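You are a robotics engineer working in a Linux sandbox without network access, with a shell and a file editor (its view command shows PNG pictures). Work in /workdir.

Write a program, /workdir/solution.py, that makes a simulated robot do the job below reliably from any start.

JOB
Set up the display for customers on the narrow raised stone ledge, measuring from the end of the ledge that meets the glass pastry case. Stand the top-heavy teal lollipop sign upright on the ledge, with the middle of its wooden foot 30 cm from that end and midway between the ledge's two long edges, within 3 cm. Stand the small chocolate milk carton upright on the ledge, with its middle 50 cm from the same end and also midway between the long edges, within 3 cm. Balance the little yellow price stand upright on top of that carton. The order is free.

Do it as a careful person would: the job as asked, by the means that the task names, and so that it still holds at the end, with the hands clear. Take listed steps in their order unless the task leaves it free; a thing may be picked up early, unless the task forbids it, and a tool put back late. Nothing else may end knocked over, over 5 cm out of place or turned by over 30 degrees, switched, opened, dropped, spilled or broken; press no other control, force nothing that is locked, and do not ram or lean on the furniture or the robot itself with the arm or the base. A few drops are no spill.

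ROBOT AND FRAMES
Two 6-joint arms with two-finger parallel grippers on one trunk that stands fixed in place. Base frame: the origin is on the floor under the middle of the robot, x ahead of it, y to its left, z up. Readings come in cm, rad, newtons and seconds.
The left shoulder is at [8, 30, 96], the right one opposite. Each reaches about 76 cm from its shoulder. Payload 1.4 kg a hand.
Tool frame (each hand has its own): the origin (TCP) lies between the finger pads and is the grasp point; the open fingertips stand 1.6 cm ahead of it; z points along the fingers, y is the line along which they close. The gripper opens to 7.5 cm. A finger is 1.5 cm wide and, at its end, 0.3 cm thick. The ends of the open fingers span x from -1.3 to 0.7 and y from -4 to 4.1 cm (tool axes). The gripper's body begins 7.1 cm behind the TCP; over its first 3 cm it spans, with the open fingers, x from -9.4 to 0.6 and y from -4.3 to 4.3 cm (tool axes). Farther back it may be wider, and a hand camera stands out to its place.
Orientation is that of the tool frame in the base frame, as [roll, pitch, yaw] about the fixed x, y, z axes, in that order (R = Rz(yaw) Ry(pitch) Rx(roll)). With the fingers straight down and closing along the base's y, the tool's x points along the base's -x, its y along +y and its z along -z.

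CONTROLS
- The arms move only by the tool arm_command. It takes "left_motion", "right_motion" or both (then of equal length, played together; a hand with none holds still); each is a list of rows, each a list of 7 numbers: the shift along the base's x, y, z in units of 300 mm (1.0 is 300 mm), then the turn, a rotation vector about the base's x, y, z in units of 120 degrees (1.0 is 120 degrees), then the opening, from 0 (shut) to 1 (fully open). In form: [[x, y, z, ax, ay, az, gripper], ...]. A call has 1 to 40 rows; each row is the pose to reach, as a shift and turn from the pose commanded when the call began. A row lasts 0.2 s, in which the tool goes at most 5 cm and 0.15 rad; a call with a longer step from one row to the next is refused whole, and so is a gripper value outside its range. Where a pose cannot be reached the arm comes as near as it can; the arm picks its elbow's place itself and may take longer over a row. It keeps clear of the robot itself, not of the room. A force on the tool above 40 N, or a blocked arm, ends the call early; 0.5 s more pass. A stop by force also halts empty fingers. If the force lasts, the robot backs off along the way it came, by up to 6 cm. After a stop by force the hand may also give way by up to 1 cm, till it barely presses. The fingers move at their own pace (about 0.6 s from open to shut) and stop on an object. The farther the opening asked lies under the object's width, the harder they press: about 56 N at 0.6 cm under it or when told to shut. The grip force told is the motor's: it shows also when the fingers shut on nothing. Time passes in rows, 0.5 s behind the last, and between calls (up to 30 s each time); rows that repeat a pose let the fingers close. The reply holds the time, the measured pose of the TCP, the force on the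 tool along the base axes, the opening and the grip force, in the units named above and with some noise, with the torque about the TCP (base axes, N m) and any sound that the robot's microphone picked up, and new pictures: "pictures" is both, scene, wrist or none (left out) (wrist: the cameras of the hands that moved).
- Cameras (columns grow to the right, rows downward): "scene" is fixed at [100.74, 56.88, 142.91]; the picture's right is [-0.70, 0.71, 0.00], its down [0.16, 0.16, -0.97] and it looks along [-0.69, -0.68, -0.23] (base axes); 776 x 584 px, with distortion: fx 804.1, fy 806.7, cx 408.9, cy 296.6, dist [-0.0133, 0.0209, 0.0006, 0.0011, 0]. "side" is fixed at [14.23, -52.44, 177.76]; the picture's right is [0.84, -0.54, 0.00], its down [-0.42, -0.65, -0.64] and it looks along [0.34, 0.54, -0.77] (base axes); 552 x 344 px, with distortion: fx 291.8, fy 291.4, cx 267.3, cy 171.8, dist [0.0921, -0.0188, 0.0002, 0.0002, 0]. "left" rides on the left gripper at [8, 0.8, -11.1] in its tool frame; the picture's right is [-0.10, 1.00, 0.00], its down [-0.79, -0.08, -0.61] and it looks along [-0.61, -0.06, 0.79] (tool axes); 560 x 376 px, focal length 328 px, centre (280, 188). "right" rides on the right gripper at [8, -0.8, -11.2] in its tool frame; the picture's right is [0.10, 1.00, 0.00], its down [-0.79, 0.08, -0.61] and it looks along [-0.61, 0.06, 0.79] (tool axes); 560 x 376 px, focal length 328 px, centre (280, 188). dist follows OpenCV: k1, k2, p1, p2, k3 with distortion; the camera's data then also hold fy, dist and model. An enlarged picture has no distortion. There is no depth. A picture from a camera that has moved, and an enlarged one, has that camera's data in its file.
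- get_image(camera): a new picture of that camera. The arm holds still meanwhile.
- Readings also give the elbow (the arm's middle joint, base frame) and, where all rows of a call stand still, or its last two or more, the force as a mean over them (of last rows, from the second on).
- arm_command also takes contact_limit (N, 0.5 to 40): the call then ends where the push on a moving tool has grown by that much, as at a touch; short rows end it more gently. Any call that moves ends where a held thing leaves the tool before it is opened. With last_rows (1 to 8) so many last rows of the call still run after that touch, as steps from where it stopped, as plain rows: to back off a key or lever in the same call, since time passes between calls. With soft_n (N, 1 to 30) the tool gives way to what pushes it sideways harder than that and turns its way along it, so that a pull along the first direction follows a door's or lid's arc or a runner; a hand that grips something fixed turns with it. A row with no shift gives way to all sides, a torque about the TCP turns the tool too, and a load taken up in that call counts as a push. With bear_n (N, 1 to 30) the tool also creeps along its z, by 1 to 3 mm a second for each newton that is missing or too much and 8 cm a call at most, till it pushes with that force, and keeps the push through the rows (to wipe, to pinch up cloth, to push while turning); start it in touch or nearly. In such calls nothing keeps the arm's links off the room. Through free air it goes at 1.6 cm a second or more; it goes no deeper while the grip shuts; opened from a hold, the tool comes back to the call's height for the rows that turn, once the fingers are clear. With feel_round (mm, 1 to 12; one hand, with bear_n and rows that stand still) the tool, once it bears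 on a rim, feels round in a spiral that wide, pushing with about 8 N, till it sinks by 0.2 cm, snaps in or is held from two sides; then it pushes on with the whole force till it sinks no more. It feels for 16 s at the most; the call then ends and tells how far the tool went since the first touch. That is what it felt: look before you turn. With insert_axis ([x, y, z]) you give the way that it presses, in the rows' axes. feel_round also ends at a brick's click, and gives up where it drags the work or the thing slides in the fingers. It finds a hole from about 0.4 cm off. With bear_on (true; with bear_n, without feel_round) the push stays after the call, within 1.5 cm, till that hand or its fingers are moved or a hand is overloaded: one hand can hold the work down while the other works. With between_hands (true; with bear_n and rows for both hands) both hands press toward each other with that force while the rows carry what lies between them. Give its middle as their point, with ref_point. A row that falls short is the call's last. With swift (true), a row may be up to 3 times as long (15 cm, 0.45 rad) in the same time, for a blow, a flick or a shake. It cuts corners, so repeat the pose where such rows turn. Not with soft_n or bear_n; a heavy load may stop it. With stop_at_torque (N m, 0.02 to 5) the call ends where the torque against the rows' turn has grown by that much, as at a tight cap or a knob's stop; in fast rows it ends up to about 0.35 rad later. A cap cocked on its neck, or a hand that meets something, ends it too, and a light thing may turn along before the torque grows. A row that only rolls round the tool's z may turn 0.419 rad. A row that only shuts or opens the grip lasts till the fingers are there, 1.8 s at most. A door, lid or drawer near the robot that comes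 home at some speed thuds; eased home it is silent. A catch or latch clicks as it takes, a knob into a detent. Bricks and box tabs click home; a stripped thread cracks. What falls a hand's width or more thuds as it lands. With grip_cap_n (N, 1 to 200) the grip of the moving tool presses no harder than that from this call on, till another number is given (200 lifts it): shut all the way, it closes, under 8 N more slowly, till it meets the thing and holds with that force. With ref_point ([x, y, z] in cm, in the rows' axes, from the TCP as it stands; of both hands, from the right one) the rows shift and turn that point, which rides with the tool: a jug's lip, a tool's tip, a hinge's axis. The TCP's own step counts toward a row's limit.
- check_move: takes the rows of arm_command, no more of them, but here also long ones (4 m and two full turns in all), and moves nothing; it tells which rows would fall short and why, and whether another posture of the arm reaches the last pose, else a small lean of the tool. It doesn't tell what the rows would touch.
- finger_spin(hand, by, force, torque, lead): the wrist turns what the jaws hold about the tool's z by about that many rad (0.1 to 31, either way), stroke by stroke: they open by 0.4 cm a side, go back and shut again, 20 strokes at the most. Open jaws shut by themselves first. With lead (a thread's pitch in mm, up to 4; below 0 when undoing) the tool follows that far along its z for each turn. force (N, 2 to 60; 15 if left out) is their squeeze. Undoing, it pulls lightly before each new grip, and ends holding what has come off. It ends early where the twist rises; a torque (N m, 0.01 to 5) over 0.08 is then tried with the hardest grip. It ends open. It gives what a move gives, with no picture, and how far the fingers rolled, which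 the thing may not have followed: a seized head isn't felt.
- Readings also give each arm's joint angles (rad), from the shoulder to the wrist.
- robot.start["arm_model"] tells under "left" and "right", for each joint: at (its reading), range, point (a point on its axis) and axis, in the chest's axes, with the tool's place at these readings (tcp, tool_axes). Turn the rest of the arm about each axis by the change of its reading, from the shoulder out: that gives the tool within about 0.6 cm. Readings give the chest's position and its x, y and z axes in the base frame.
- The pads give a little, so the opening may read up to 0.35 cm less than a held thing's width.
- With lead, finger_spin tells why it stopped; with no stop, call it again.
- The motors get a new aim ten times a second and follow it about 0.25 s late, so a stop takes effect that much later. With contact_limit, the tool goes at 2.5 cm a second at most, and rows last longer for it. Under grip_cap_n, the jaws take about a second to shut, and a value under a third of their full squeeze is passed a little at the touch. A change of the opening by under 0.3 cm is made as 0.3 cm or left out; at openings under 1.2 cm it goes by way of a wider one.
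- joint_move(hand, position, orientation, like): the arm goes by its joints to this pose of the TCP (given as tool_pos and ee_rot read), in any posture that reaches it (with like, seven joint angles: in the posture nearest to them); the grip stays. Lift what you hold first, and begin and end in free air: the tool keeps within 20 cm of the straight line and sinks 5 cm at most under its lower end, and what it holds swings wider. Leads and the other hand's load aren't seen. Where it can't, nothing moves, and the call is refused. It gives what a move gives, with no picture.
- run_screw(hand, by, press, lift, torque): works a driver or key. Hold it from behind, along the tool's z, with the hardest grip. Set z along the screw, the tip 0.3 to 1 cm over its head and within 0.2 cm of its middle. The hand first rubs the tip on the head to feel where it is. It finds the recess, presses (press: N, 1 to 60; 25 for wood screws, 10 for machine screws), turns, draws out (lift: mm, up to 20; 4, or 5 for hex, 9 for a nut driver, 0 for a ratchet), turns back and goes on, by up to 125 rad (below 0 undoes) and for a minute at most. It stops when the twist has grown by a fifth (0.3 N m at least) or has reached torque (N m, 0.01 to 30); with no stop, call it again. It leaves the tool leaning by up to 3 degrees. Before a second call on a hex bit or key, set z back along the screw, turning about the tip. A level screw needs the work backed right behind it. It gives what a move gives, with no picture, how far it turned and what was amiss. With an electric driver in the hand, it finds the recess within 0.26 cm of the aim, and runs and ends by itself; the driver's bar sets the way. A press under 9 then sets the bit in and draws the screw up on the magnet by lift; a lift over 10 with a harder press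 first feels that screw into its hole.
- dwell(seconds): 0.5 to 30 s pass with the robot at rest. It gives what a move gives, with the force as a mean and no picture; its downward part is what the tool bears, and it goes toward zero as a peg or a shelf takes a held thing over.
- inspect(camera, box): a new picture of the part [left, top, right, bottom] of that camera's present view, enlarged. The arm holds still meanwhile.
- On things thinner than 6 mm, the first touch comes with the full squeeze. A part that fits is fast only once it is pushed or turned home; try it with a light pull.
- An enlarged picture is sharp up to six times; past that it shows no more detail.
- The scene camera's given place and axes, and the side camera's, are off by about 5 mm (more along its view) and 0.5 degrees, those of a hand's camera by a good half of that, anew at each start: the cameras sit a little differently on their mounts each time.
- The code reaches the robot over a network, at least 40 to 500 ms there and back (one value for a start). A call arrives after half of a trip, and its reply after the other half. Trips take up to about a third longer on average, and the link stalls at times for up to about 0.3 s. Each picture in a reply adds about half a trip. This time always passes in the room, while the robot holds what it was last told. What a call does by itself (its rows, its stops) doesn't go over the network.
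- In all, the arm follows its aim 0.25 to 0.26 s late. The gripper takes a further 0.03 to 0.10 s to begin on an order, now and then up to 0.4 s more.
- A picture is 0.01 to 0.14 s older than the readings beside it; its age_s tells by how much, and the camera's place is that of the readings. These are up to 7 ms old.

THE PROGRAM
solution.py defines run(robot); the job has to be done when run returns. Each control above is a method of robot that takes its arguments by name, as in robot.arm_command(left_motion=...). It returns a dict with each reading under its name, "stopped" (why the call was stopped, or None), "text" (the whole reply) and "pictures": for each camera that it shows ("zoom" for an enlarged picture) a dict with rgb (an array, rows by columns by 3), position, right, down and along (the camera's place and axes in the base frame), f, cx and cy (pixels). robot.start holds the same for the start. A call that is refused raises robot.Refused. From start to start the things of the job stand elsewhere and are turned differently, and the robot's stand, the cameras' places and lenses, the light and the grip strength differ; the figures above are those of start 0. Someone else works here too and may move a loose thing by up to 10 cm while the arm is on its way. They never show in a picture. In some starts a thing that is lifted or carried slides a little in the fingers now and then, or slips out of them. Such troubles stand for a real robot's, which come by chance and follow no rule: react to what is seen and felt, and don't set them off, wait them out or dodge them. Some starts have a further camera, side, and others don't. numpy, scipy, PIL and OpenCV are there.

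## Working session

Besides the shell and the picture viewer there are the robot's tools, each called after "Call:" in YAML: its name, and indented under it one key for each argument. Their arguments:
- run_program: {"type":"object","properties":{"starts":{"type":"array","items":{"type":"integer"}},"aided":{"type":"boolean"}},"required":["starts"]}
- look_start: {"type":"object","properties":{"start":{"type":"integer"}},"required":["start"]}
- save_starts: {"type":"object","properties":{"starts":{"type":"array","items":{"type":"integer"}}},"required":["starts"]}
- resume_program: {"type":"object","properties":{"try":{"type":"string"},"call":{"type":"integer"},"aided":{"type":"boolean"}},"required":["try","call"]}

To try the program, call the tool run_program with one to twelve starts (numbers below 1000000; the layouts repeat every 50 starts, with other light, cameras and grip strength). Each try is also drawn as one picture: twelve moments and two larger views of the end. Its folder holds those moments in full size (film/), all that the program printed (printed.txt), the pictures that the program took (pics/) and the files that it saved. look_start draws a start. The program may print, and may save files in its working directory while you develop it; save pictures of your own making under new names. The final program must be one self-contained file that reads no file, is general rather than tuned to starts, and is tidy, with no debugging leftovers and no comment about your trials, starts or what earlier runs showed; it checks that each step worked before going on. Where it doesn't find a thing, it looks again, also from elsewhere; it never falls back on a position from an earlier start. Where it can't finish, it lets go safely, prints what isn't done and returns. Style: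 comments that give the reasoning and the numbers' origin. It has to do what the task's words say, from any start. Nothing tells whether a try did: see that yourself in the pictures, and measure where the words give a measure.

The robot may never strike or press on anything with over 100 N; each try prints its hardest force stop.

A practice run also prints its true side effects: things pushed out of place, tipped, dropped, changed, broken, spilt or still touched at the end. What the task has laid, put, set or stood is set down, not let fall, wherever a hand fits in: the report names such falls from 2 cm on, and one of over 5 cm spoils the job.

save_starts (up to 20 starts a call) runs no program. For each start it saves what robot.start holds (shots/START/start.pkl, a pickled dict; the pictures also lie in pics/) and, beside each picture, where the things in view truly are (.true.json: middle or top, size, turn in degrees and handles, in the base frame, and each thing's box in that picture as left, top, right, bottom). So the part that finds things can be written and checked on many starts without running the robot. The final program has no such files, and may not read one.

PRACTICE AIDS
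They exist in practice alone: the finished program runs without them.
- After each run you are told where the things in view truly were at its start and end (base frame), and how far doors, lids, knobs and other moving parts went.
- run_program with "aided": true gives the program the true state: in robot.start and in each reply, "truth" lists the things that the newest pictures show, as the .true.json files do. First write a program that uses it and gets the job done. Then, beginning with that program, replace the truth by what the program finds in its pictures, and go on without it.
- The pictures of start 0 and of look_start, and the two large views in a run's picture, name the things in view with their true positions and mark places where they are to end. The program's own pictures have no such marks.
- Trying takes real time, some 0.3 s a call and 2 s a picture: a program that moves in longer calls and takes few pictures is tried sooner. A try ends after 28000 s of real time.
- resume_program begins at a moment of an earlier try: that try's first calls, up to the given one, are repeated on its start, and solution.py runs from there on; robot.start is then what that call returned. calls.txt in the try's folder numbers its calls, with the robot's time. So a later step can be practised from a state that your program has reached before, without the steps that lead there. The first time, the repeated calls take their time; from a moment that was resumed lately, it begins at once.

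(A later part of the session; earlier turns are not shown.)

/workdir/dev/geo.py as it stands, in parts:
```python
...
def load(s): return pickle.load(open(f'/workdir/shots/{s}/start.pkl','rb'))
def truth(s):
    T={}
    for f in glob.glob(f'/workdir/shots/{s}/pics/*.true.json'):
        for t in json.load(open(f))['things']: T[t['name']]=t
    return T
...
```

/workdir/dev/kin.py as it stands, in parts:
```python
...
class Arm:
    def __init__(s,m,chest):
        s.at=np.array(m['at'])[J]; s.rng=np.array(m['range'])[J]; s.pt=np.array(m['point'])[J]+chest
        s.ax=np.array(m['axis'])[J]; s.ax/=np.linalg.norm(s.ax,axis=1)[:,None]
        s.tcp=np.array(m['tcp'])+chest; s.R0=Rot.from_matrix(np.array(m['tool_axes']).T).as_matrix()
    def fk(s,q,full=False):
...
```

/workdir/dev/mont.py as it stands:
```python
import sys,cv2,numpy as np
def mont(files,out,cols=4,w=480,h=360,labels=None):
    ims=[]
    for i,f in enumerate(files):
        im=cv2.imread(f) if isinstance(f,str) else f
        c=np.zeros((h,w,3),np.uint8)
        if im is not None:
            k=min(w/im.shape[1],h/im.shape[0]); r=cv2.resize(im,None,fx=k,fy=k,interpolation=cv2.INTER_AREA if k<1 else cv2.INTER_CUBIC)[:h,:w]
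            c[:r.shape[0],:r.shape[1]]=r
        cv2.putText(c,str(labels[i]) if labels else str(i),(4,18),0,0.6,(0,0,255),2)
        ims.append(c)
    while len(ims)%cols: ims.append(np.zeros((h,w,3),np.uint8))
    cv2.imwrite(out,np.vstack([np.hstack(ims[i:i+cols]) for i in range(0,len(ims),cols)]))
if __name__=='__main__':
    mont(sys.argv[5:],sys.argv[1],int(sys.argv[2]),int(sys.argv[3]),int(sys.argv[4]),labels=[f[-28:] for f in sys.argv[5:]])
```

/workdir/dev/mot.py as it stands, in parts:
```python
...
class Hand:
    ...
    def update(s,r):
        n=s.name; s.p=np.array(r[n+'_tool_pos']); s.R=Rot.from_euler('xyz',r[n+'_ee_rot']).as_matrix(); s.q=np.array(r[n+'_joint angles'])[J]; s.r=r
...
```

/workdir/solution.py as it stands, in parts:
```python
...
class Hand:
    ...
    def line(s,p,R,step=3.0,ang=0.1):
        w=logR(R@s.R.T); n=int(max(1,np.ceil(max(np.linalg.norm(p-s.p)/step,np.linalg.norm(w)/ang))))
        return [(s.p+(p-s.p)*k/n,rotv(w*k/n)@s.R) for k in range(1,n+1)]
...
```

View /workdir/dev/m1.png

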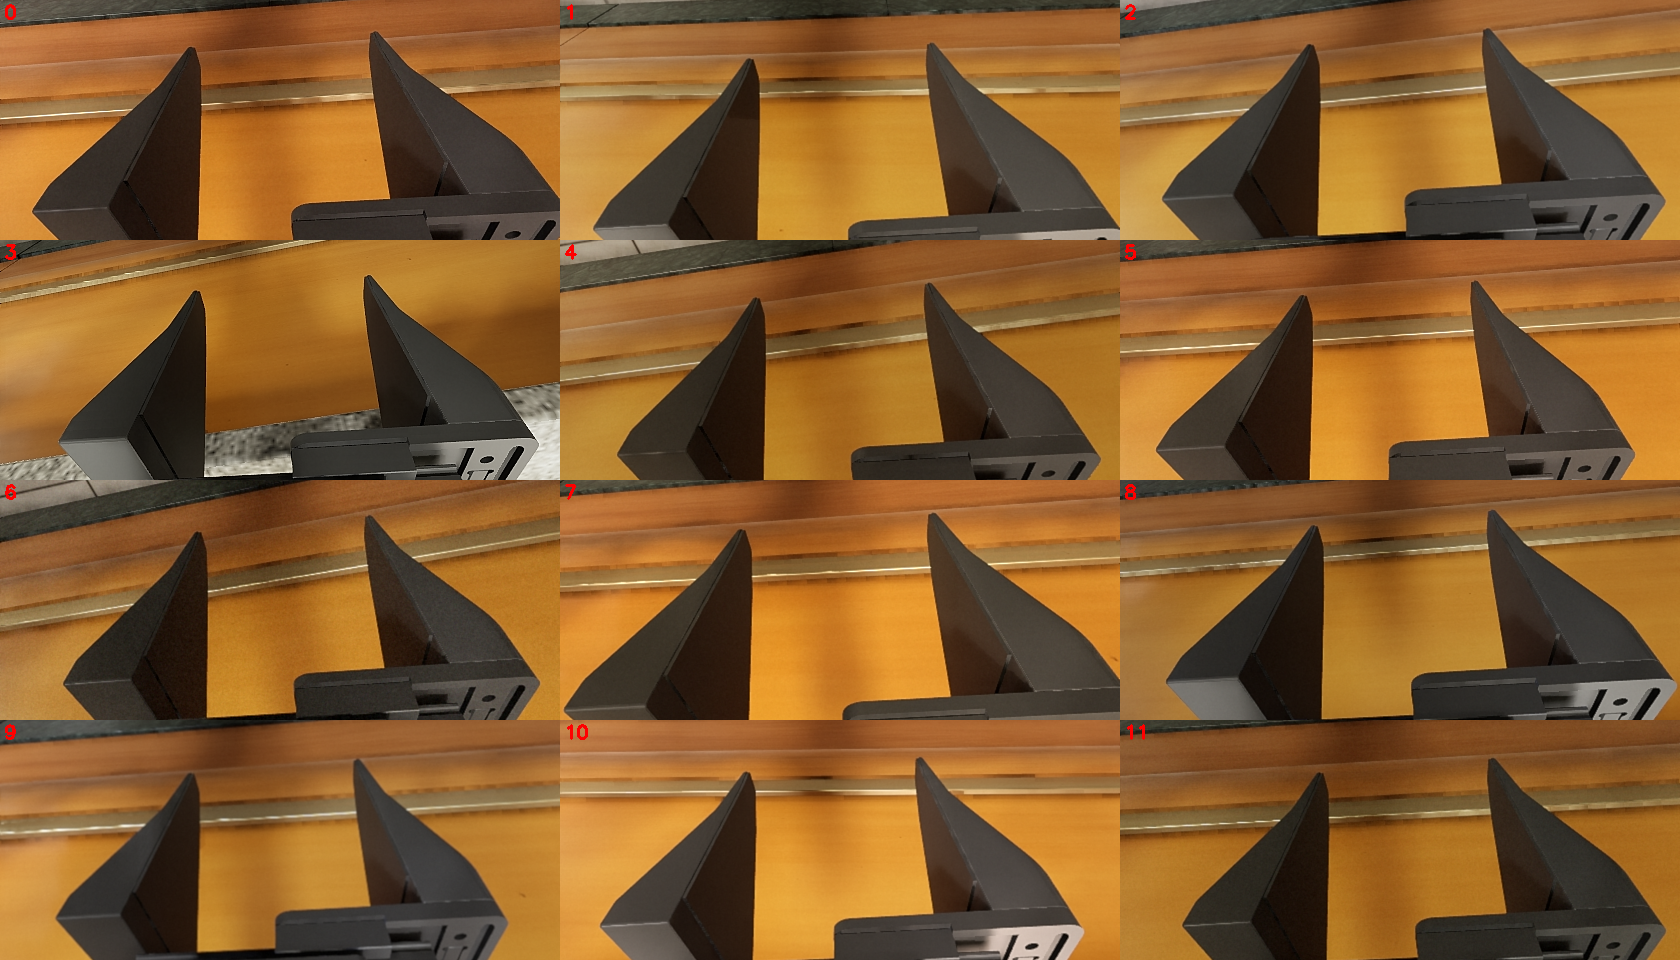

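```bash
mkdir -p /workdir/dev/src; cd /workdir/dev/src; cat > 10_base.py <<'E'
import numpy as np
import cv2
from scipy.spatial.transform import Rotation

# ----------------------------------------------------------------------------
# Measures (cm). Sizes of the things and the counter were measured on enlarged
# pictures; where anything stands is always taken from the cameras.
# ----------------------------------------------------------------------------
GOAL_FROM_END = {"sign": 30.0, "carton": 50.0}      # from the job's words
LEDGE_WIDTH, LEDGE_THICK = 14.0, 2.5
FRONT_SETBACK = 8.3      # the orange front lies so far behind the ledge's near edge
END_OVERHANG = 0.4       # and the stone ends so far beyond the orange front
CARTON_HEIGHT = 8.5
FULL_OPENING = 7.5

# Boxes (low corner, high corner) in a thing's own frame: origin in the middle
# of its foot, x along its long side, z up.
PARTS = {
    "sign": [((-4.0, -3.2, 0.0), (4.0, 3.2, 0.6)),          # foot plate
             ((-1.8, -1.75, 0.6), (1.8, 1.75, 2.9)),        # block
             ((-0.5, -0.5, 2.9), (0.5, 0.5, 11.3)),         # round post
             ((-6.2, -0.5, 11.3), (6.2, 0.15, 24.9))],      # board, teal towards -y
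    "carton": [((-3.0, -2.0, 0.0), (3.0, 2.0, CARTON_HEIGHT))],
    "stand": [((-3.4, -0.6, 0.0), (3.4, 0.6, 3.2))],
}
UP = np.array([0.0, 0.0, 1.0])


def turn(vector):
    """Rotation matrices of rotation vectors, for any leading shape."""
    vector = np.asarray(vector, float)
    matrices = Rotation.from_rotvec(vector.reshape(-1, 3)).as_matrix()
    return matrices.reshape(vector.shape[:-1] + (3, 3))


def turn_vector(matrix):
    vectors = Rotation.from_matrix(matrix.reshape(-1, 3, 3)).as_rotvec()
    return vectors.reshape(matrix.shape[:-2] + (3,))


def spin(yaw):
    return turn(np.multiply.outer(yaw, UP))


def flip(matrix):
    return np.swapaxes(matrix, -1, -2)


def apply(matrix, vector):
    return np.einsum("...ij,...j->...i", matrix, vector)


def wrap(angle, period=2 * np.pi):
    return (angle + period / 2) % period - period / 2


def tool_axes(heading, dip):
    """Fingers pointing along `heading`, `dip` below level, and closing level."""
    level = np.array([[0.0, 0, 1], [0, 1, 0], [-1, 0, 0]])
    return spin(heading) @ turn(np.multiply.outer(dip, [0.0, 1, 0])) @ level


class Thing:
    """A thing's kind, the place of its foot's middle and its axes."""

    def __init__(self, kind, place, axes):
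        self.kind, self.place, self.axes = kind, np.array(place, float), axes

    @property
    def yaw(self):
        return np.arctan2(self.axes[1, 0], self.axes[0, 0])

    def boxes(self):
        """(centre, axes, half size) of each part."""
        return [(self.place + self.axes @ np.add(low, high) / 2, self.axes, np.subtract(high, low) / 2)
                for low, high in PARTS[self.kind]]


class Ledge:
    """The ledge runs along y: x of its near edge, y of its end, z of its top."""

    def __init__(self, near, end, top):
        self.near, self.end, self.top = near, end, top

    def spot(self, from_end):
        return np.array([self.near + LEDGE_WIDTH / 2, self.end + from_end, self.top])

    def boxes(self):
        near, end, top = self.near, self.end, self.top
        spans = [((near, end, top - LEDGE_THICK), (near + LEDGE_WIDTH, end + 200, top)),
                 ((near + FRONT_SETBACK, end, 0), (near + 80, end + 200, top - 1)),    # counter and crockery
                 ((near + LEDGE_WIDTH + 4, end, 0), (near + 80, end + 200, top + 25)),  # till and machines
                 ((near - 2, end - 100, 0), (near + 80, end, top + 35))]                # pastry case
        return [(np.add(low, high) / 2, np.eye(3), np.subtract(high, low) / 2) for low, high in spans]


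def clearance(centres, radii, boxes):
    """Smallest gap between spheres (..., n, 3) and boxes, for each leading index."""
    gap = np.full(centres.shape[:-2], 99.0)
    for centre, axes, half in boxes:
        beyond = np.abs((centres - centre) @ axes) - half
        distance = np.linalg.norm(np.maximum(beyond, 0), axis=-1) + np.minimum(beyond.max(-1), 0)
        gap = np.minimum(gap, (distance - radii).min(-1))
    return gap


def chain(start, end, count):
    return np.linspace(np.array(start, float), np.array(end, float), count)


def hand_spheres(opening):
    """The hand as spheres (x, y, z, radius) in the tool frame, from its data sheet and pictures."""
    rows = [chain((-1.5, 0, -11.3, 0.8), (7.5, 0, -12, 0.8), 7),        # camera rod
            chain((8.75, -0.9, -12.2, 1.85), (8.75, 0.9, -12.2, 1.85), 2),   # camera, on either side
            chain((-4.4, 0, -10, 3.2), (-4.4, 0, -17, 3.4), 3)]         # grip and roll motors
    for x in np.linspace(-8.2, -0.6, 4):                                # finger rails
        rows.append(chain((x, -3.4, -7.9, 1.6), (x, 3.4, -7.9, 1.6), 4))
    for side in (-1, 1):
        def finger(x, z, radius, out=0.0):
            return x, side * (opening / 2 + radius + out), z, radius
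        rows += [chain(finger(0.4, 1.3, 0.3), finger(0.0, -5.6, 0.6), 9),       # lower edge
                 chain(finger(-1.0, 1.3, 0.3), finger(-3.6, -2.4, 0.6), 6),     # upper edge
                 chain(finger(-3.6, -2.4, 0.6), finger(-8.7, -5.9, 0.8), 6),
                 chain(finger(-0.5, -1.5, 0.5), finger(-0.4, -5.7, 1.0, 0.9), 5),   # outer rib
                 chain(finger(-0.4, -5.9, 1.0, 0.9), finger(-8.6, -6.0, 0.9, 0.9), 6)]
    return np.vstack(rows)


class Arm:
    """Kinematics of one arm, for many postures at once."""

    JOINTS = [0, 1, 3, 4, 5, 6]     # the third of the seven readings is no joint
    # Kept from each joint's limits (rad). At the elbow, 0.4 leaves 1 cm of reach for corrections.
    RESERVE = np.array([0.1, 0.1, 0.4, 0.06, 0.15, 0.05])

    def __init__(self, model, chest):
        self.zero = np.array(model["at"])[self.JOINTS]
        self.limits = np.array(model["range"])[self.JOINTS]
        self.points = np.array(model["point"])[self.JOINTS] + chest
        self.axes = np.array(model["axis"])[self.JOINTS]
        self.axes /= np.linalg.norm(self.axes, axis=1, keepdims=True)
        self.tcp = np.array(model["tcp"]) + chest
        self.tool = Rotation.from_matrix(np.array(model["tool_axes"]).T).as_matrix()

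    def forward(self, joints):
        """Tool place and axes, and each joint's point and axis."""
        axes, shift, points, directions = np.eye(3), np.zeros(joints.shape[:-1] + (3,)), [], []
        for i in range(6):
            point = apply(axes, self.points[i]) + shift
            axes = axes @ turn(np.multiply.outer(joints[..., i] - self.zero[i], self.axes[i]))
            shift = point - apply(axes, self.points[i])
            points.append(point)
            directions.append(apply(axes, self.axes[i]))
        return apply(axes, self.tcp) + shift, axes @ self.tool, np.stack(points, -2), np.stack(directions, -2)

    def jacobian(self, joints):
        place, axes, points, directions = self.forward(joints)
        return place, axes, flip(np.concatenate([np.cross(directions, place[..., None, :] - points), directions], -1))

    def inverse(self, place, axes, reserve=1.0):
        """Elbow-up joint angles for tool poses, and whether each pose is reached."""
        place = np.asarray(place, float)
        joints = np.broadcast_to([0, 0.3, 1.2, 0.3, np.pi / 2, 0], place.shape[:-1] + (6,)).copy()
        wrist = place - apply(axes, [4.4, 0, 16.7]) - self.points[0]
        joints[..., 0] = np.arctan2(wrist[..., 1], wrist[..., 0]) * self.axes[0, 2]
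        weight = np.array([1, 1, 1, 20, 20, 20.0])      # a radian counts as 20 cm
        low, high = self.limits[:, 0] + reserve * self.RESERVE, self.limits[:, 1] - reserve * self.RESERVE
        for _ in range(16):
            now, now_axes, jac = self.jacobian(joints)
            error = np.concatenate([place - now, turn_vector(axes @ flip(now_axes))], -1) * weight
            jac = jac * weight[:, None]
            step = np.linalg.solve(flip(jac) @ jac + 0.3 * np.eye(6), flip(jac) @ error[..., None])[..., 0]
            step *= np.minimum(1, 0.5 / (np.abs(step).max(-1, keepdims=True) + 1e-9))
            joints = np.clip(joints + step, low, high)
        return joints, np.linalg.norm(error, axis=-1) < 0.05

    def slack(self, joints):
        """How far the tightest joint is from its reserve (rad)."""
        return (np.minimum(joints - self.limits[:, 0], self.limits[:, 1] - joints) - self.RESERVE).min(-1)

    def spheres(self, joints, extra):
        """Centres and radii of forearm, wrist and the tool-frame spheres `extra`."""
        place, axes, points, _ = self.forward(joints)
        elbow, pitch, motor = points[..., 2, :], points[..., 3, :], points[..., 4, :]
        wrist = place - apply(axes, [4.4, 0, 16.7])
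        links = [elbow + (pitch - elbow) * share for share in np.linspace(0, 1, 6)]
        links += [(pitch + wrist) / 2, motor, wrist + 1.7 * (motor - wrist)]
        hand = place[..., None, :] + extra[:, :3] @ flip(axes)
        return np.concatenate([np.stack(links, -2), hand], -2), np.r_[np.full(len(links), 4.3), extra[:, 3]]
E
cat > 30_plan.py <<'E'


# ----------------------------------------------------------------------------
# Planning
# ----------------------------------------------------------------------------
class Style:
    """How one kind of thing is taken."""

    def __init__(self, dips, heights, sides, slant, back, rise, force):
        self.dips, self.heights, self.sides, self.slant = np.radians(dips), heights, sides, np.radians(slant)
        self.back, self.rise, self.force = back, rise, force


STYLES = {
    "sign": Style(dips=[8, 14, 20], heights=[6.5, 7.7], sides=[(90, 1.0, 4.5, 0)], slant=[-10, 0, 10],
                  back=7.0, rise=0.0, force=45),
    "carton": Style(dips=[10, 17, 24, 31, 38], heights=[5.2, 6.2],
                    sides=[(0, 4.0, 7.5, 0), (180, 4.0, 7.5, 0), (90, 6.0, 7.5, 1.5), (-90, 6.0, 7.5, 1.5)],
                    slant=[-8, 0, 8], back=6.5, rise=3.0, force=10),
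    "stand": Style(dips=[14, 20, 26, 32, 37, 42], heights=[2.5],
                   sides=[(0, 0.3, 5.0, 0), (180, 0.3, 5.0, 0)], slant=[-40, -30, -20, -10, 0, 10, 20, 30, 40],
                   back=4.0, rise=4.0, force=8),
}
MARGIN = 0.6


def between(first, second, step=2.0, angle=0.08):
    """Poses along the straight way between two poses, both ends included."""
    vector = turn_vector(second[1] @ first[1].T)
    count = int(max(np.linalg.norm(second[0] - first[0]) / step, np.linalg.norm(vector) / angle)) + 2
    share = np.linspace(0, 1, count)[:, None]
    return first[0] + share * (second[0] - first[0]), turn(share * vector) @ first[1]


def through(poses, **steps):
    legs = [between(a, b, **steps) for a, b in zip(poses, poses[1:])]
    return (np.concatenate([legs[0][0][:1]] + [leg[0][1:] for leg in legs]),
            np.concatenate([legs[0][1][:1]] + [leg[1][1:] for leg in legs]))


def thing_spheres(thing, pose):
    """A held thing as spheres in the frame of the tool at `pose`."""
    rows = []
    for centre, axes, half in thing.boxes():
        grid = np.meshgrid(*[np.linspace(-h, h, int(h) + 2) for h in half])
        rows.append((centre + np.stack(grid, -1).reshape(-1, 3) @ axes.T - pose[0]) @ pose[1])
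    rows = np.vstack(rows)
    return np.c_[rows, np.zeros(len(rows))]


def backed_off(place, axes, back, rise):
    ahead = axes[..., :, 2] * [1, 1, 0]
    return place - back * ahead / np.linalg.norm(ahead, axis=-1, keepdims=True) + rise * UP


def all_boxes(things):
    return [box for thing in things for box in thing.boxes()]


def rate_grips(arm, style, opening, places, axes, boxes):
    """Cost of coming to each grip pose and leaving it with open fingers; infinite where that fails."""
    start = backed_off(places, axes, style.back, style.rise)
    way = np.stack([places + share * (start - places) for share in np.linspace(0, 1, 5)] + [places + 1.5 * UP], 1)
    joints, reached = arm.inverse(way, np.broadcast_to(axes[:, None], way.shape + (3,)))
    gap = clearance(*arm.spheres(joints[:, :5], hand_spheres(opening)), boxes).min(1)
    cost = 3 * np.maximum(0, 1.6 - gap) + 4 * np.maximum(0, 0.25 - arm.slack(joints).min(1))
    return np.where(reached.all(1) & (gap > MARGIN), cost, np.inf)


class Transfer:
    def __init__(self, **fields):
        self.__dict__.update(fields)


def carry_way(arm, pick, put, load, width, fixed, loose):
    """The lowest clear way from `pick` to `put` with a load, as a list of poses."""
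    hand = hand_spheres(width)
    floor = max(pick[0][2], put[0][2])
    for lift in (1.3, 2.5, 4.5, 6.0, 10.0):
        for pull in (0.0, 3.0):
            poses = [pick] + [(np.array([p[0] - pull, p[1], floor + lift]), a) for p, a in (pick, put)] + [put]
            way = through(poses)
            joints, reached = arm.inverse(*way, reserve=0.6)
            if not reached.all():
                continue
            centres = way[0][:, None] + load[:, :3] @ flip(way[1])
            aloft = way[0][:, 2] > floor + lift - 0.01
            if (clearance(*arm.spheres(joints, hand), fixed + loose).min() > MARGIN
                    and clearance(centres[aloft], load[:, 3], loose).min() > 1.0):
                return poses
    return None


def plan_transfers(arms, ledge, thing, goal, others):
    """Ways to take `thing` to the place `goal` with one hand, the best first."""
    style, fixed, loose = STYLES[thing.kind], ledge.boxes(), all_boxes(others)
    options = []
    for name, arm in arms.items():
        for side, width, opening, side_cost in style.sides:
            grid = np.meshgrid(style.slant, style.dips, style.heights, indexing="ij")
            slant, dip, height = (g.ravel() for g in grid)
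            heading = wrap(thing.yaw + np.radians(side) + slant)
            if np.abs(heading).min() > 1.7:
                continue
            own = thing.boxes()[3:]         # the sign's board, which the hand passes under
            axes = tool_axes(heading, dip)
            places = thing.place + np.outer(height, UP)
            cost = rate_grips(arm, style, opening, places, axes, fixed + loose + own)
            cost += side_cost + (slant / 0.3) ** 2 * (1 if thing.kind == "stand" else 4) + 0.5 * np.abs(dip - style.dips[-2])
            for i in np.argsort(cost):
                if np.isfinite(cost[i]):
                    options.append((cost[i], name, width, opening, side, slant[i], dip[i], height[i], (places[i], axes[i])))
    ends, found = {}, []
    for cost, name, width, opening, side, slant, dip, height, pick in options:
        heading = thing.yaw + np.radians(side) + slant
        key = name, dip, height, opening, slant if thing.kind == "sign" else 0
        if key not in ends:
            headings = np.array([slant]) if thing.kind == "sign" else np.radians(np.arange(-70, 71, 10.0))
            axes = tool_axes(headings, np.full(len(headings), dip))
            places = np.tile(goal + height * UP, (len(headings), 1))
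            own = Thing("sign", goal, spin(-np.pi / 2)).boxes()[3:] if thing.kind == "sign" else []
            ends[key] = headings, places, axes, rate_grips(arms[name], style, opening, places, axes, fixed + loose + own)
        headings, places, axes, end_cost = ends[key]
        total = cost + end_cost + 0.3 * np.abs(wrap(headings - heading))
        for j in np.argsort(total)[:3]:
            if np.isfinite(total[j]):
                found.append(Transfer(cost=total[j], hand=name, width=width, opening=opening, side=np.radians(side),
                                      slant=slant, dip=dip, height=height, pick=pick, put=(places[j], axes[j])))
    for plan in sorted(found, key=lambda plan: plan.cost)[:30]:
        # Closing fingers swing the carton and the stand square to their pads; the round post stays as it is.
        held = thing if thing.kind == "sign" else Thing(thing.kind, thing.place, spin(thing.yaw + plan.slant))
        plan.load = thing_spheres(held, plan.pick)
        plan.way = carry_way(arms[plan.hand], plan.pick, plan.put, plan.load, plan.width, fixed, loose)
        if plan.way:
            yield plan
E
cd ..; cat > tplan.py <<'E'
import sys,time
from geo import load,truth
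exec(open('src/10_base.py').read()); exec(open('src/30_plan.py').read())
d=load(0); arms={h:Arm(d['arm_model'][h],np.array(d['chest position'])) for h in('left','right')}
N={'sign':'lollipop sign','carton':'chocolate milk carton','stand':'price stand'}
def hd(P): return np.degrees(np.arctan2(P[1][1,2],P[1][0,2]))
for s in range(20):
    T=truth(s); l=T["customers' ledge"]['top']; L=Ledge(l[0]-7,l[1]-95,104.5)
    W={k:Thing(k,T[n]['centre'][:2]+[104.5],spin(np.radians(T[n]['yaw']))) for k,n in N.items()}
    out=f'{s:2d} '; t0=time.time()
    for k in N:
        g=L.spot(30) if k=='sign' else L.spot(50)+(8.5*UP if k=='stand' else 0)
        p=next(plan_transfers(arms,L,W[k],g,[W[o] for o in W if o!=k]),None)
        if p is None: out+=f'| {k} NONE '; W[k]=Thing(k,g,W[k].axes); continue
        out+=f'| {p.hand[0]} c{p.cost:.1f} w{p.width:.0f} sl{np.degrees(p.slant):.0f} dip{np.degrees(p.dip):.0f} h{p.height} az{hd(p.pick):.0f}>{hd(p.put):.0f} lift{p.way[1][0][2]-p.pick[0][2]:.1f} '
        W[k]=Thing(k,g,p.put[1]@p.pick[1].T@W[k].axes)
    print(out,round(time.time()-t0,1))
E
python3 tplan.py
```

```text
 0 | r c3.4 w1 sl0 dip8 h6.5 az0>0 lift1.3 | l c0.3 w4 sl0 dip31 h5.2 az-67>-40 lift4.5 | stand NONE  0.6
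 1 | r c6.0 w1 sl0 dip14 h6.5 az0>0 lift1.3 | l c0.1 w4 sl0 dip24 h6.2 az8>0 lift4.5 | l c0.9 w0 sl-10 dip14 h2.5 az11>0 lift9.8  0.6
 2 | r c3.4 w1 sl0 dip8 h6.5 az0>0 lift1.3 | r c0.1 w4 sl0 dip17 h6.2 az38>40 lift4.5 | r c0.7 w0 sl0 dip14 h2.5 az-1>40 lift9.8  0.7
 3 | r c3.4 w1 sl0 dip8 h6.5 az0>0 lift1.3 | r c0.0 w4 sl0 dip31 h6.2 az53>50 lift4.5 | l c8.9 w0 sl-40 dip14 h2.5 az-35>-40 lift9.8  0.6
 4 | r c3.4 w1 sl0 dip8 h6.5 az0>0 lift1.3 | l c1.5 w6 sl0 dip31 h5.2 az-36>-40 lift4.5 | r c0.7 w0 sl0 dip14 h2.5 az22>50 lift9.8  0.6
 5 | r c3.4 w1 sl0 dip8 h6.5 az0>0 lift1.3 | l c0.0 w4 sl0 dip31 h6.2 az-44>-40 lift4.5 | stand NONE  0.5
 6 | r c3.4 w1 sl0 dip8 h6.5 az0>0 lift1.3 | l c1.6 w6 sl0 dip24 h6.2 az-17>-20 lift4.5 | l c0.9 w0 sl0 dip14 h2.5 az3>-10 lift9.8  0.7
 7 | r c3.4 w1 sl0 dip8 h6.5 az0>0 lift1.3 | l c0.1 w4 sl0 dip31 h5.2 az-54>-50 lift4.5 | l c7.8 w0 sl40 dip32 h2.5 az-29>-40 lift9.8  0.6
 8 | r c3.4 w1 sl0 dip8 h6.5 az0>0 lift1.3 | l c0.2 w4 sl0 dip17 h5.2 az10>-10 lift4.5 | l c0.8 w0 sl0 dip14 h2.5 az-41>-40 lift9.8  0.6
 9 | r c3.4 w1 sl0 dip8 h6.5 az0>0 lift1.3 | l c0.0 w4 sl0 dip31 h6.2 az-3>0 lift4.5 | l c0.7 w0 sl0 dip14 h2.5 az-31>0 lift9.8  0.6
10 | r c3.4 w1 sl0 dip8 h6.5 az0>0 lift1.3 | l c0.3 w4 sl0 dip17 h5.2 az33>-10 lift4.5 | l c0.9 w0 sl0 dip14 h2.5 az-10>-30 lift9.8  0.7
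11 | r c3.4 w1 sl0 dip8 h6.5 az0>0 lift1.3 | l c1.5 w6 sl0 dip31 h6.2 az-30>-30 lift4.5 | r c0.6 w0 sl0 dip14 h2.5 az42>50 lift9.8  0.6
12 | r c3.4 w1 sl0 dip8 h6.5 az0>0 lift1.3 | l c0.3 w4 sl0 dip24 h6.2 az28>-10 lift4.5 | l c5.6 w0 sl-30 dip14 h2.5 az43>-10 lift9.8  0.9
13 | r c3.4 w1 sl0 dip8 h6.5 az0>0 lift1.3 | l c0.1 w4 sl0 dip24 h6.2 az-18>-20 lift4.5 | r c0.8 w0 sl0 dip14 h2.5 az29>-10 lift9.8  0.6
14 | r c3.4 w1 sl0 dip8 h6.5 az0>0 lift1.3 | l c0.5 w4 sl0 dip24 h5.2 az37>-40 lift4.5 | l c3.6 w0 sl30 dip14 h2.5 az-29>-40 lift9.8  0.7
15 | r c3.4 w1 sl0 dip8 h6.5 az0>0 lift1.3 | l c0.1 w4 sl0 dip31 h6.2 az14>-10 lift4.5 | r c2.1 w0 sl-20 dip14 h2.5 az35>-10 lift9.8  0.8
16 | r c3.4 w1 sl0 dip8 h6.5 az0>0 lift1.3 | l c1.2 w4 sl0 dip24 h6.2 az-49>-40 lift4.5 | l c0.6 w0 sl0 dip14 h2.5 az-27>-40 lift9.8  0.6
17 | r c3.4 w1 sl0 dip8 h6.5 az0>0 lift1.3 | l c0.0 w4 sl0 dip31 h5.2 az-8>-10 lift4.5 | l c1.0 w0 sl-10 dip14 h2.5 az28>-10 lift9.8  0.6
18 | r c3.4 w1 sl0 dip8 h6.5 az0>0 lift1.3 | l c1.6 w6 sl0 dip24 h5.2 az-9>-10 lift4.5 | stand NONE  0.5
19 | r c3.4 w1 sl0 dip8 h6.5 az0>0 lift1.3 | l c0.1 w4 sl0 dip24 h6.2 az-15>-10 lift4.5 | l c0.5 w0 sl0 dip14 h2.5 az-5>-10 lift9.8  0.6
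```

```bash
cd /workdir/dev/src; cat > 40_hand.py <<'E'


def free_route(arm, start, end, opening, boxes):
    """Poses of a clear way between two poses: straight if possible, else drawn back from the ledge."""
    hand = hand_spheres(opening)

    def drawn_back(pose, by, rise):
        return pose[0] + [-by, 0, rise], pose[1]

    best, best_gap = None, -9
    options = [[]] + [[drawn_back(start, a, up), drawn_back(end, b, up)]
                      for up in (0, 4) for a, b in ((0, 6), (6, 0), (6, 6), (12, 6), (6, 12), (12, 12), (18, 18))]
    for vias in options:
        joints, reached = arm.inverse(*through([start] + vias + [end]), reserve=0.0)
        gap = clearance(*arm.spheres(joints, hand), boxes)
        spare = gap.min() - min(2.0, gap[0], gap[-1]) - 0.5 * (~reached).sum()
        if spare > -0.15:
            return vias + [end]
        if spare > best_gap:
            best, best_gap = vias + [end], spare
    print('route poor', best_gap)
    return best


class Hand:
    def __init__(self, robot, name):
        self.robot, self.name, start = robot, name, robot.start
        self.arm = Arm(start["arm_model"][name], np.array(start["chest position"]))
        self.read(start)
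        self.opening = FULL_OPENING
        picture = start["pictures"][name]
        self.lens = self.axes.T @ (picture["position"] - self.place)
        self.lens_axes = self.axes.T @ np.column_stack([picture[k] for k in ("right", "down", "along")])

    def read(self, reply):
        self.place = np.array(reply[self.name + "_tool_pos"], float)
        self.axes = Rotation.from_euler("xyz", reply[self.name + "_ee_rot"]).as_matrix()
        self.joints = np.array(reply[self.name + "_joint angles"], float)[Arm.JOINTS]
        self.width = reply[self.name + "_width"]
        self.force = np.array(reply[self.name + "_force"], float)
        self.reply = reply

    @property
    def pose(self):
        return self.place, self.axes

    def play(self, places, axes, openings=None, **options):
        openings = np.full(len(places), self.opening) if openings is None else openings
        origin = self.pose
        for first in range(0, len(places), 40):
            part = slice(first, first + 40)
            rows = np.c_[(places[part] - origin[0]) / 30, turn_vector(axes[part] @ origin[1].T) / (2 * np.pi / 3),
                         np.clip(openings[part] / FULL_OPENING, 0, 1)]
            self.read(self.robot.arm_command(**{self.name + "_motion": rows.tolist()}, **options))
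            if self.reply["stopped"]:
                print("   STOP", self.name, self.reply["stopped"])
                return False
            origin = places[part][-1], axes[part][-1]
        return True

    def go(self, poses, step=3.0, angle=0.1, **options):
        places, axes = through([self.pose] + list(poses), step=step, angle=angle)
        return self.play(places[1:], axes[1:], **options)

    def settle(self, pose, within=0.12, tries=3):
        for _ in range(tries):
            if np.linalg.norm(pose[0] - self.place) < within:
                break
            self.go([pose], step=0.5, angle=0.03)

    def jaws(self, opening, rows=4, **options):
        openings = np.r_[np.linspace(min(self.width, FULL_OPENING), opening, rows + 1)[1:], opening]
        self.opening = opening
        return self.play(np.tile(self.place, (len(openings), 1)), np.tile(self.axes, (len(openings), 1, 1)), openings, **options)


def view_pose(hand, target, headings, boxes, off_axis, distances, elevation, opening):
    """A reachable, clear pose from which the camera sees `target` so many rad off the fingers' line."""
    grid = np.meshgrid(np.arange(len(headings)), distances, np.radians([5, 10, 15, 20, 25, 30]), indexing="ij")
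    index, distance, slope = (g.ravel() for g in grid)
    heading = np.array([h for h, _ in headings])[index]
    axes = tool_axes(heading, slope + off_axis)
    places = target - distance[:, None] * tool_axes(heading, slope)[:, :, 2] - apply(axes, hand.lens * [1, 0, 1])
    joints, reached = hand.arm.inverse(places, axes)
    gap = clearance(*hand.arm.spheres(joints, hand_spheres(opening)), boxes)
    cost = np.array([c for _, c in headings])[index] + (distance - distances[0]) / 5 + 6 * np.abs(slope - elevation)
    cost[~reached | (gap < 2.5)] = np.inf
    best = np.argmin(cost)
    return (places[best], axes[best]) if np.isfinite(cost[best]) else None
E
cat > 90_aided.py <<'E'


import pickle
LOG = []
NAMES = {'sign': 'lollipop sign', 'carton': 'chocolate milk carton', 'stand': 'price stand'}
TR = {}
def note(r):
    for t in r.get('truth', []): TR[t['name']] = t
def snap(hand, tag, target=None, half=None):
    if target is None: r = hand.robot.get_image(camera=hand.name)
    else:
        c = (target - hand.place - hand.axes @ hand.lens) @ hand.axes @ hand.lens_axes
        u, v = 328 * c[:2] / c[2] + [280, 188]; w = min(270, 328 * half / c[2]); h = w * 376 / 560
        u = np.clip(u, w, 560 - w); v = np.clip(v, h, 376 - h)
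        r = hand.robot.inspect(camera=hand.name, box=[int(u - w), int(v - h), int(u + w), int(v + h)])
    note(r)
    LOG.append(dict(tag=tag, hand=hand.name, pic=list(r['pictures'].values())[0], place=hand.place, axes=hand.axes, joints=hand.joints, width=hand.width, truth=dict(TR), seen=[t['name'] for t in r.get('truth', [])]))
def world():
    return {k: Thing(k, TR[n]['centre'][:2] + [TR[n]['foot_top_z'][0]], spin(np.radians(TR[n]['yaw']))) for k, n in NAMES.items()}
def show(k): t = TR[NAMES[k]]; return f"{t['centre']} yaw {t['yaw']} tilt {t['tilt']}"
def hd(P): return np.arctan2(P[1][1, 2], P[1][0, 2])
def home(h): return np.array([27, 28 if h.name == 'left' else -28, 115.]), tool_axes(0, np.radians(50))
def travel(h, pose, ledge): h.go(free_route(h.arm, h.pose, pose, h.opening, ledge.boxes() + all_boxes(world().values())))
def watch(h, target, ledge, tag):
    b = np.arctan2(target[1] - home(h)[0][1], target[0] - 12)
    P = view_pose(h, target, [(b + a, abs(a) * 3) for a in (-.3, -.15, 0, .15, .3)], ledge.boxes() + all_boxes(world().values()), np.radians(24), [42, 46, 50], np.radians(10), 7.5)
    if np.linalg.norm(P[0] - h.place) > 2: travel(h, P, ledge)
    snap(h, tag); snap(h, tag + ' zoom', target, 11)
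def inspect_thing(h, k, heading, ledge, tag):
    W = world(); t = W[k]; target = t.place + UP * {'sign': 6, 'carton': 4.2, 'stand': 1.6}[k]
    hs = [(heading + a, abs(a) * 2 + (8 if k == 'stand' and abs(np.sin(heading + a - t.yaw)) < 0.45 else 0)) for a in np.radians(np.arange(-60, 61, 10))]
    P = view_pose(h, target, hs, ledge.boxes() + all_boxes(W.values()), np.radians({'sign': 30, 'carton': 27, 'stand': 22}[k]), [23, 26, 29, 33], np.radians(18), 7.5)
    h.opening = 7.5; travel(h, P, ledge); snap(h, tag)
    if k == 'stand': snap(h, tag + ' zoom', target, 7)
def transfer(hands, ledge, k, goal):
    arms = {n: h.arm for n, h in hands.items()}; st = STYLES[k]
    for attempt in range(3):
        W = world(); p = next(plan_transfers(arms, ledge, W[k], goal, [W[o] for o in W if o != k]), None)
        if p is None: print(k, 'no plan'); return False
        h = hands[p.hand]; o = hands['left' if p.hand == 'right' else 'right']
        print(k, show(k), f'{p.hand} c{p.cost:.1f} w{p.width} slant {np.degrees(p.slant):.0f} dip {np.degrees(p.dip):.0f} az {np.degrees(hd(p.pick)):.0f}>{np.degrees(hd(p.put)):.0f}')
        if np.linalg.norm(o.place - home(o)[0]) > 2: travel(o, home(o), ledge)
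        inspect_thing(h, k, hd(p.pick), ledge, k + ' look')
        if np.linalg.norm(world()[k].place - W[k].place) > 0.5: print('  MOVED at look', show(k), h.reply['clock']); continue
        pre = backed_off(*p.pick, st.back, st.rise), p.pick[1]
        h.opening = p.opening; travel(h, pre, ledge); h.settle(pre); snap(h, k + ' pre')
        if np.linalg.norm(world()[k].place - W[k].place) > 0.5: print('  MOVED at pre', show(k), h.reply['clock']); continue
        h.go([p.pick], step=1.0); h.settle(p.pick); snap(h, k + ' at')
        if np.linalg.norm(world()[k].place - W[k].place) > 0.5: print('  MOVED at grip', show(k), h.reply['clock']); h.go([pre]); continue
        break
    h.jaws(p.width + 1.2 if p.width + 1.2 < p.opening else p.opening, grip_cap_n=st.force); h.jaws(0, rows=6); snap(h, k + ' gripped')
    print('  gripped', h.width, h.reply[h.name + '_grip_force'], show(k), 'F', h.force)
    h.go([p.way[1]], step=0.6); snap(h, k + ' lifted'); print('  lifted', h.width, show(k), 'F', h.force)
    h.go([p.way[2]], step=1.5, angle=0.06); h.settle(p.way[2]); snap(h, k + ' over'); print('  over', h.width, show(k), 'F', h.force)
    hover = p.put[0] + 0.9 * UP, p.put[1]
    h.go([hover], step=0.6); h.settle(hover)
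    if k == 'stand': watch(o, goal + 1.0 * UP, ledge, k + ' watch')
    z = h.place[2]; base = h.pose
    for i in range(5):
        P = np.array([base[0] - UP * 0.15 * j for j in (1, 2, 2, 2)]); h.play(P + (h.place - base[0]), np.tile(h.axes, (4, 1, 1)))
        print(f'    down z-put {h.place[2] - p.put[0][2]:.2f} F {h.force} M {h.reply[h.name + "_moment"]}')
    snap(h, k + ' down'); print('  down', h.width, show(k))
    if k == 'stand': watch(o, goal + 1.0 * UP, ledge, k + ' watch2')
    h.jaws(p.width + 1.0, rows=4); h.jaws(p.opening)
    h.go([(backed_off(*p.put, st.back, st.rise), p.put[1])], step=1.0)
    inspect_thing(h, k, hd(p.put), ledge, k + ' after'); print('  after', show(k), 'goal', goal)
    return True
def run(robot):
    note(robot.start); hands = {n: Hand(robot, n) for n in ('left', 'right')}
    try:
        for n, ys in (('right', (-48, -18)), ('left', (2, 27))):
            h = hands[n]; x, y, z = h.place; h.opening = 0
            h.go([(np.array([min(x, 26), y, z]), h.axes), (np.array([min(x, 26), y, max(z, 100)]), tool_axes(0, np.radians(80))), home(h)])
            for y in ys:
                h.go([(np.array([29, y, 116.]), tool_axes(0, np.radians(52)))]); snap(h, 'survey')
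            h.opening = 7.5; h.go([home(h)])
        l = TR["customers' ledge"]['top']; ledge = Ledge(l[0] - 7, l[1] - 95, 104.5)
        transfer(hands, ledge, 'sign', ledge.spot(30)); transfer(hands, ledge, 'carton', ledge.spot(50))
        transfer(hands, ledge, 'stand', world()['carton'].place + 8.5 * UP)
        for h in hands.values(): travel(h, home(h), ledge)
    finally:
        pickle.dump(LOG, open('log.pkl', 'wb'))
E
cat 10_base.py 30_plan.py 40_hand.py 90_aided.py > ../../solution.py
```

```text
(no output)
```

Call:
run_program:
  starts: [9,4]
  aided: true

```text
start 9: the program ran to its end; ended at 105 s after 83 calls; force stops 0; side effects: price milk tipped; picture: runs/005_start9/film.png
truly, at the start (base frame, cm): lollipop sign middle [49.3, -1.0, 116.9], turned -90.0 degrees; customers' ledge top [51.2, 46.2, 104.5], turned -90.0 degrees; chocolate milk carton middle [53.2, 20.3, 108.7], turned 177.0 degrees; price stand middle [50.1, 11.8, 106.1], turned 149.0 degrees; tumbler middle [65.0, 31.0, 94.6], turned -90.0 degrees; steel milk jug middle [65.5, 19.5, 95.5], turned 0.0 degrees; espresso cup middle [70.5, 41.0, 92.8], turned 10.0 degrees; sugar pourer middle [63.5, 8.5, 96.7], turned -90.0 degrees
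truly, at the end (base frame, cm): lollipop sign middle [51.1, -19.0, 117.0], turned -90.0 degrees; customers' ledge top [51.2, 46.2, 104.5], turned -90.0 degrees; chocolate milk carton middle [51.4, 1.3, 108.7], turned -179.0 degrees; price stand middle [49.0, 10.0, 104.6], turned 150.0 degrees; steel milk jug middle [65.5, 19.5, 95.5], turned 0.0 degrees; tumbler middle [65.0, 31.0, 94.6], turned -90.0 degrees
sign [49.3, -1.0, 116.9] yaw -90.0 tilt 0 right c3.4 w1.0 slant 0 dip 8 az 0>0
  gripped 0.9 43.0 [49.3, -0.8, 117.0] yaw -90.0 tilt 1 F [-1.5 -2.5 -0.4]
  lifted 0.9 [49.3, -0.8, 117.1] yaw -90.0 tilt 2 F [-0.1  0.3 -1.8]
  over 0.9 [51.0, -18.7, 118.0] yaw -90.0 tilt 1 F [-0.4 -0.5 -3.4]
    down z-put 0.76 F [ 1.5 -0.4  0.2] M [-0.04, 0.06, 0.01]
    down z-put 0.34 F [2.4 1.3 0.5] M [0.0, 0.04, 0.03]
    down z-put 0.23 F [ 1.2  0.7 -0.4] M [-0.02, 0.06, 0.01]
    down z-put 0.09 F [1.4 1.8 0.9] M [-0.01, 0.09, -0.04]
    down z-put 0.10 F [1.3 0.5 0.8] M [-0.03, 0.13, 0.0]
  down 0.9 [50.9, -18.9, 117.1] yaw -90.0 tilt 1
  after [51.1, -19.0, 117.0] yaw -90.0 tilt 0 goal [ 51.2 -18.8 104.5]
carton [53.2, 20.3, 108.7] yaw 177.0 tilt 0 left c0.0 w4.0 slant 0 dip 31 az -3>0
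  gripped 4.0 9.8 [53.2, 20.3, 108.8] yaw 177.0 tilt 0 F [0.5 0.4 0.9]
  lifted 3.98 [52.4, 20.5, 111.3] yaw 177.0 tilt 2 F [-6.8  2.1 -8.1]
  over 3.98 [51.3, 1.4, 112.6] yaw -180.0 tilt 1 F [ 8.3 -7.3  4.6]
    down z-put 0.86 F [ 4.3 -3.7  0.3] M [0.01, 0.03, 0.01]
    down z-put 0.56 F [ 4.8 -4.6  1.3] M [0.07, 0.04, 0.0]
    down z-put 0.45 F [ 4.7 -4.9  2.7] M [0.01, 0.06, -0.02]
    down z-put 0.45 F [ 4.5 -5.2  1.5] M [0.0, 0.14, -0.04]
    down z-put 0.46 F [ 4.6 -4.1  2.9] M [0.01, 0.2, -0.04]
  down 3.98 [51.2, 1.3, 108.9] yaw -180.0 tilt 2
  after [51.4, 1.3, 108.7] yaw -179.0 tilt 0 goal [ 51.2   1.2 104.5]
stand no plan

start 4: the program ran to its end; ended at 184 s after 123 calls; force stops 0; side effects: none; picture: runs/005_start4/film.png
truly, at the start (base frame, cm): lollipop sign middle [50.8, -17.0, 116.9], turned -90.0 degrees; customers' ledge top [51.2, 36.2, 104.5], turned -90.0 degrees; chocolate milk carton middle [52.6, 24.8, 108.7], turned -126.0 degrees; price stand middle [51.0, 3.9, 106.1], turned -158.0 degrees; sandwich press plug middle [57.3, 43.0, 97.5], turned 90.0 degrees; tumbler middle [65.0, 21.0, 94.6], turned -90.0 degrees; sandwich press cord middle [62.2, 48.9, 91.0]; espresso cup middle [70.5, 31.0, 92.8], turned 10.0 degrees; steel milk jug middle [65.5, 9.5, 95.5], turned 0.0 degrees
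truly, at the end (base frame, cm): lollipop sign middle [51.5, -28.9, 116.9], turned -84.0 degrees; customers' ledge top [51.2, 36.2, 104.5], turned -90.0 degrees; chocolate milk carton middle [51.9, -8.8, 108.7], turned -130.0 degrees; price stand middle [52.4, -8.4, 114.6], turned -131.0 degrees; sandwich press plug middle [57.3, 43.0, 97.5], turned 90.0 degrees; tumbler middle [65.0, 21.0, 94.6], turned -90.0 degrees
sign [50.8, -17.0, 116.9] yaw -90.0 tilt 0 right c3.4 w1.0 slant 0 dip 8 az 0>0
  gripped 0.92 39.4 [50.8, -16.8, 117.0] yaw -90.0 tilt 0 F [-3.5 -1.1  0.1]
  lifted 0.92 [50.8, -16.7, 117.1] yaw -90.0 tilt 2 F [2.7 0.  0. ]
  over 0.96 [51.3, -28.7, 117.1] yaw -85.0 tilt 1 F [ 2.  -0.9  1.6]
    down z-put 1.03 F [ 3.3 -1.1 -0.1] M [0.04, 0.05, 0.01]
    down z-put 1.01 F [3.6 0.3 1.8] M [0.0, 0.21, 0.07]
    down z-put 1.00 F [ 3.8 -1.   1.8] M [0.0, 0.23, 0.04]
    down z-put 0.99 F [ 3.6 -0.4  1.9] M [-0.01, 0.26, 0.06]
    down z-put 0.97 F [ 3.6 -0.4  2.8] M [0.03, 0.23, 0.09]
  down 0.96 [51.2, -28.8, 117.1] yaw -85.0 tilt 1
  after [51.5, -28.9, 116.9] yaw -84.0 tilt 0 goal [ 51.2 -28.8 104.5]
carton [52.6, 24.8, 108.7] yaw -126.0 tilt 0 left c1.5 w6.0 slant 0 dip 31 az -36>-40
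  gripped 6.0 12.1 [52.6, 24.9, 108.8] yaw -126.0 tilt 0 F [-2.3  0.6  0. ]
  lifted 6.0 [49.6, 24.8, 111.0] yaw -126.0 tilt 2 F [ 3.3 -0.7 -2.6]
  over 6.0 [48.3, -8.8, 112.9] yaw -131.0 tilt 3 F [ 9.6 -8.4  6.6]
    down z-put 0.80 F [ 3.7 -2.4  3.1] M [0.07, 0.18, 0.0]
    down z-put 0.82 F [ 5.8 -5.2  3.4] M [0.07, 0.22, -0.07]
    down z-put 0.80 F [ 5.1 -5.4  5.1] M [0.06, 0.17, 0.01]
    down z-put 0.79 F [ 5.  -3.9  4.8] M [0.1, 0.19, 0.0]
    down z-put 0.77 F [ 5.3 -5.2  5.8] M [0.04, 0.14, -0.01]
  down 6.0 [51.8, -9.0, 108.9] yaw -130.0 tilt 3
  after [51.9, -8.8, 108.7] yaw -130.0 tilt 0 goal [ 51.2  -8.8 104.5]
stand [51.0, 3.9, 106.1] yaw -158.0 tilt 0 right c0.7 w0.3 slant 0 dip 14 az 22>50
  gripped 0.08 58.3 [50.9, 4.2, 106.1] yaw -158.0 tilt 1 F [-2.2 -3.2 -0.5]
  lifted 0.08 [51.0, 4.2, 116.0] yaw -159.0 tilt 1 F [-4.7 -4.9 -3.3]
  over 0.08 [52.2, -8.1, 115.9] yaw -130.0 tilt 3 F [ 1.4  0.6 -0.5]
    down z-put 0.52 F [4.1 1.4 2.5] M [0.02, 0.08, -0.01]
    down z-put 0.31 F [4.  1.2 2.6] M [-0.02, 0.15, -0.05]
    down z-put 0.28 F [3.8 1.6 2.8] M [-0.01, 0.07, -0.04]
    down z-put 0.23 F [4.2 1.6 3. ] M [-0.01, 0.01, -0.01]
    down z-put 0.20 F [3.8 1.  3.2] M [-0.01, 0.13, -0.04]
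  down 0.08 [52.3, -8.3, 114.6] yaw -131.0 tilt 4
  after [52.4, -8.4, 114.6] yaw -131.0 tilt 0 goal [ 51.9  -8.8 113. ]
```

```bash
cd /workdir/dev; cat > vl.py <<'E'
import sys,pickle,re
from mont import mont
L=pickle.load(open(sys.argv[1]+'/log.pkl','rb')); pat=sys.argv[2] if len(sys.argv)>2 else '.'
S=[(i,e) for i,e in enumerate(L) if re.search(pat,e['tag'])]
cols=int(sys.argv[3]) if len(sys.argv)>3 else 4; w=1880//cols if cols>3 else 560
mont([e['pic']['rgb'][::-1,:,::-1] for i,e in S],'/workdir/dev/m1.png',cols,w,w*376//560,[f"{i} {e['tag']} {e['hand'][0]}" for i,e in S])
E
python3 vl.py ../runs/005_start4 . 5
```

```text
(no output)
```

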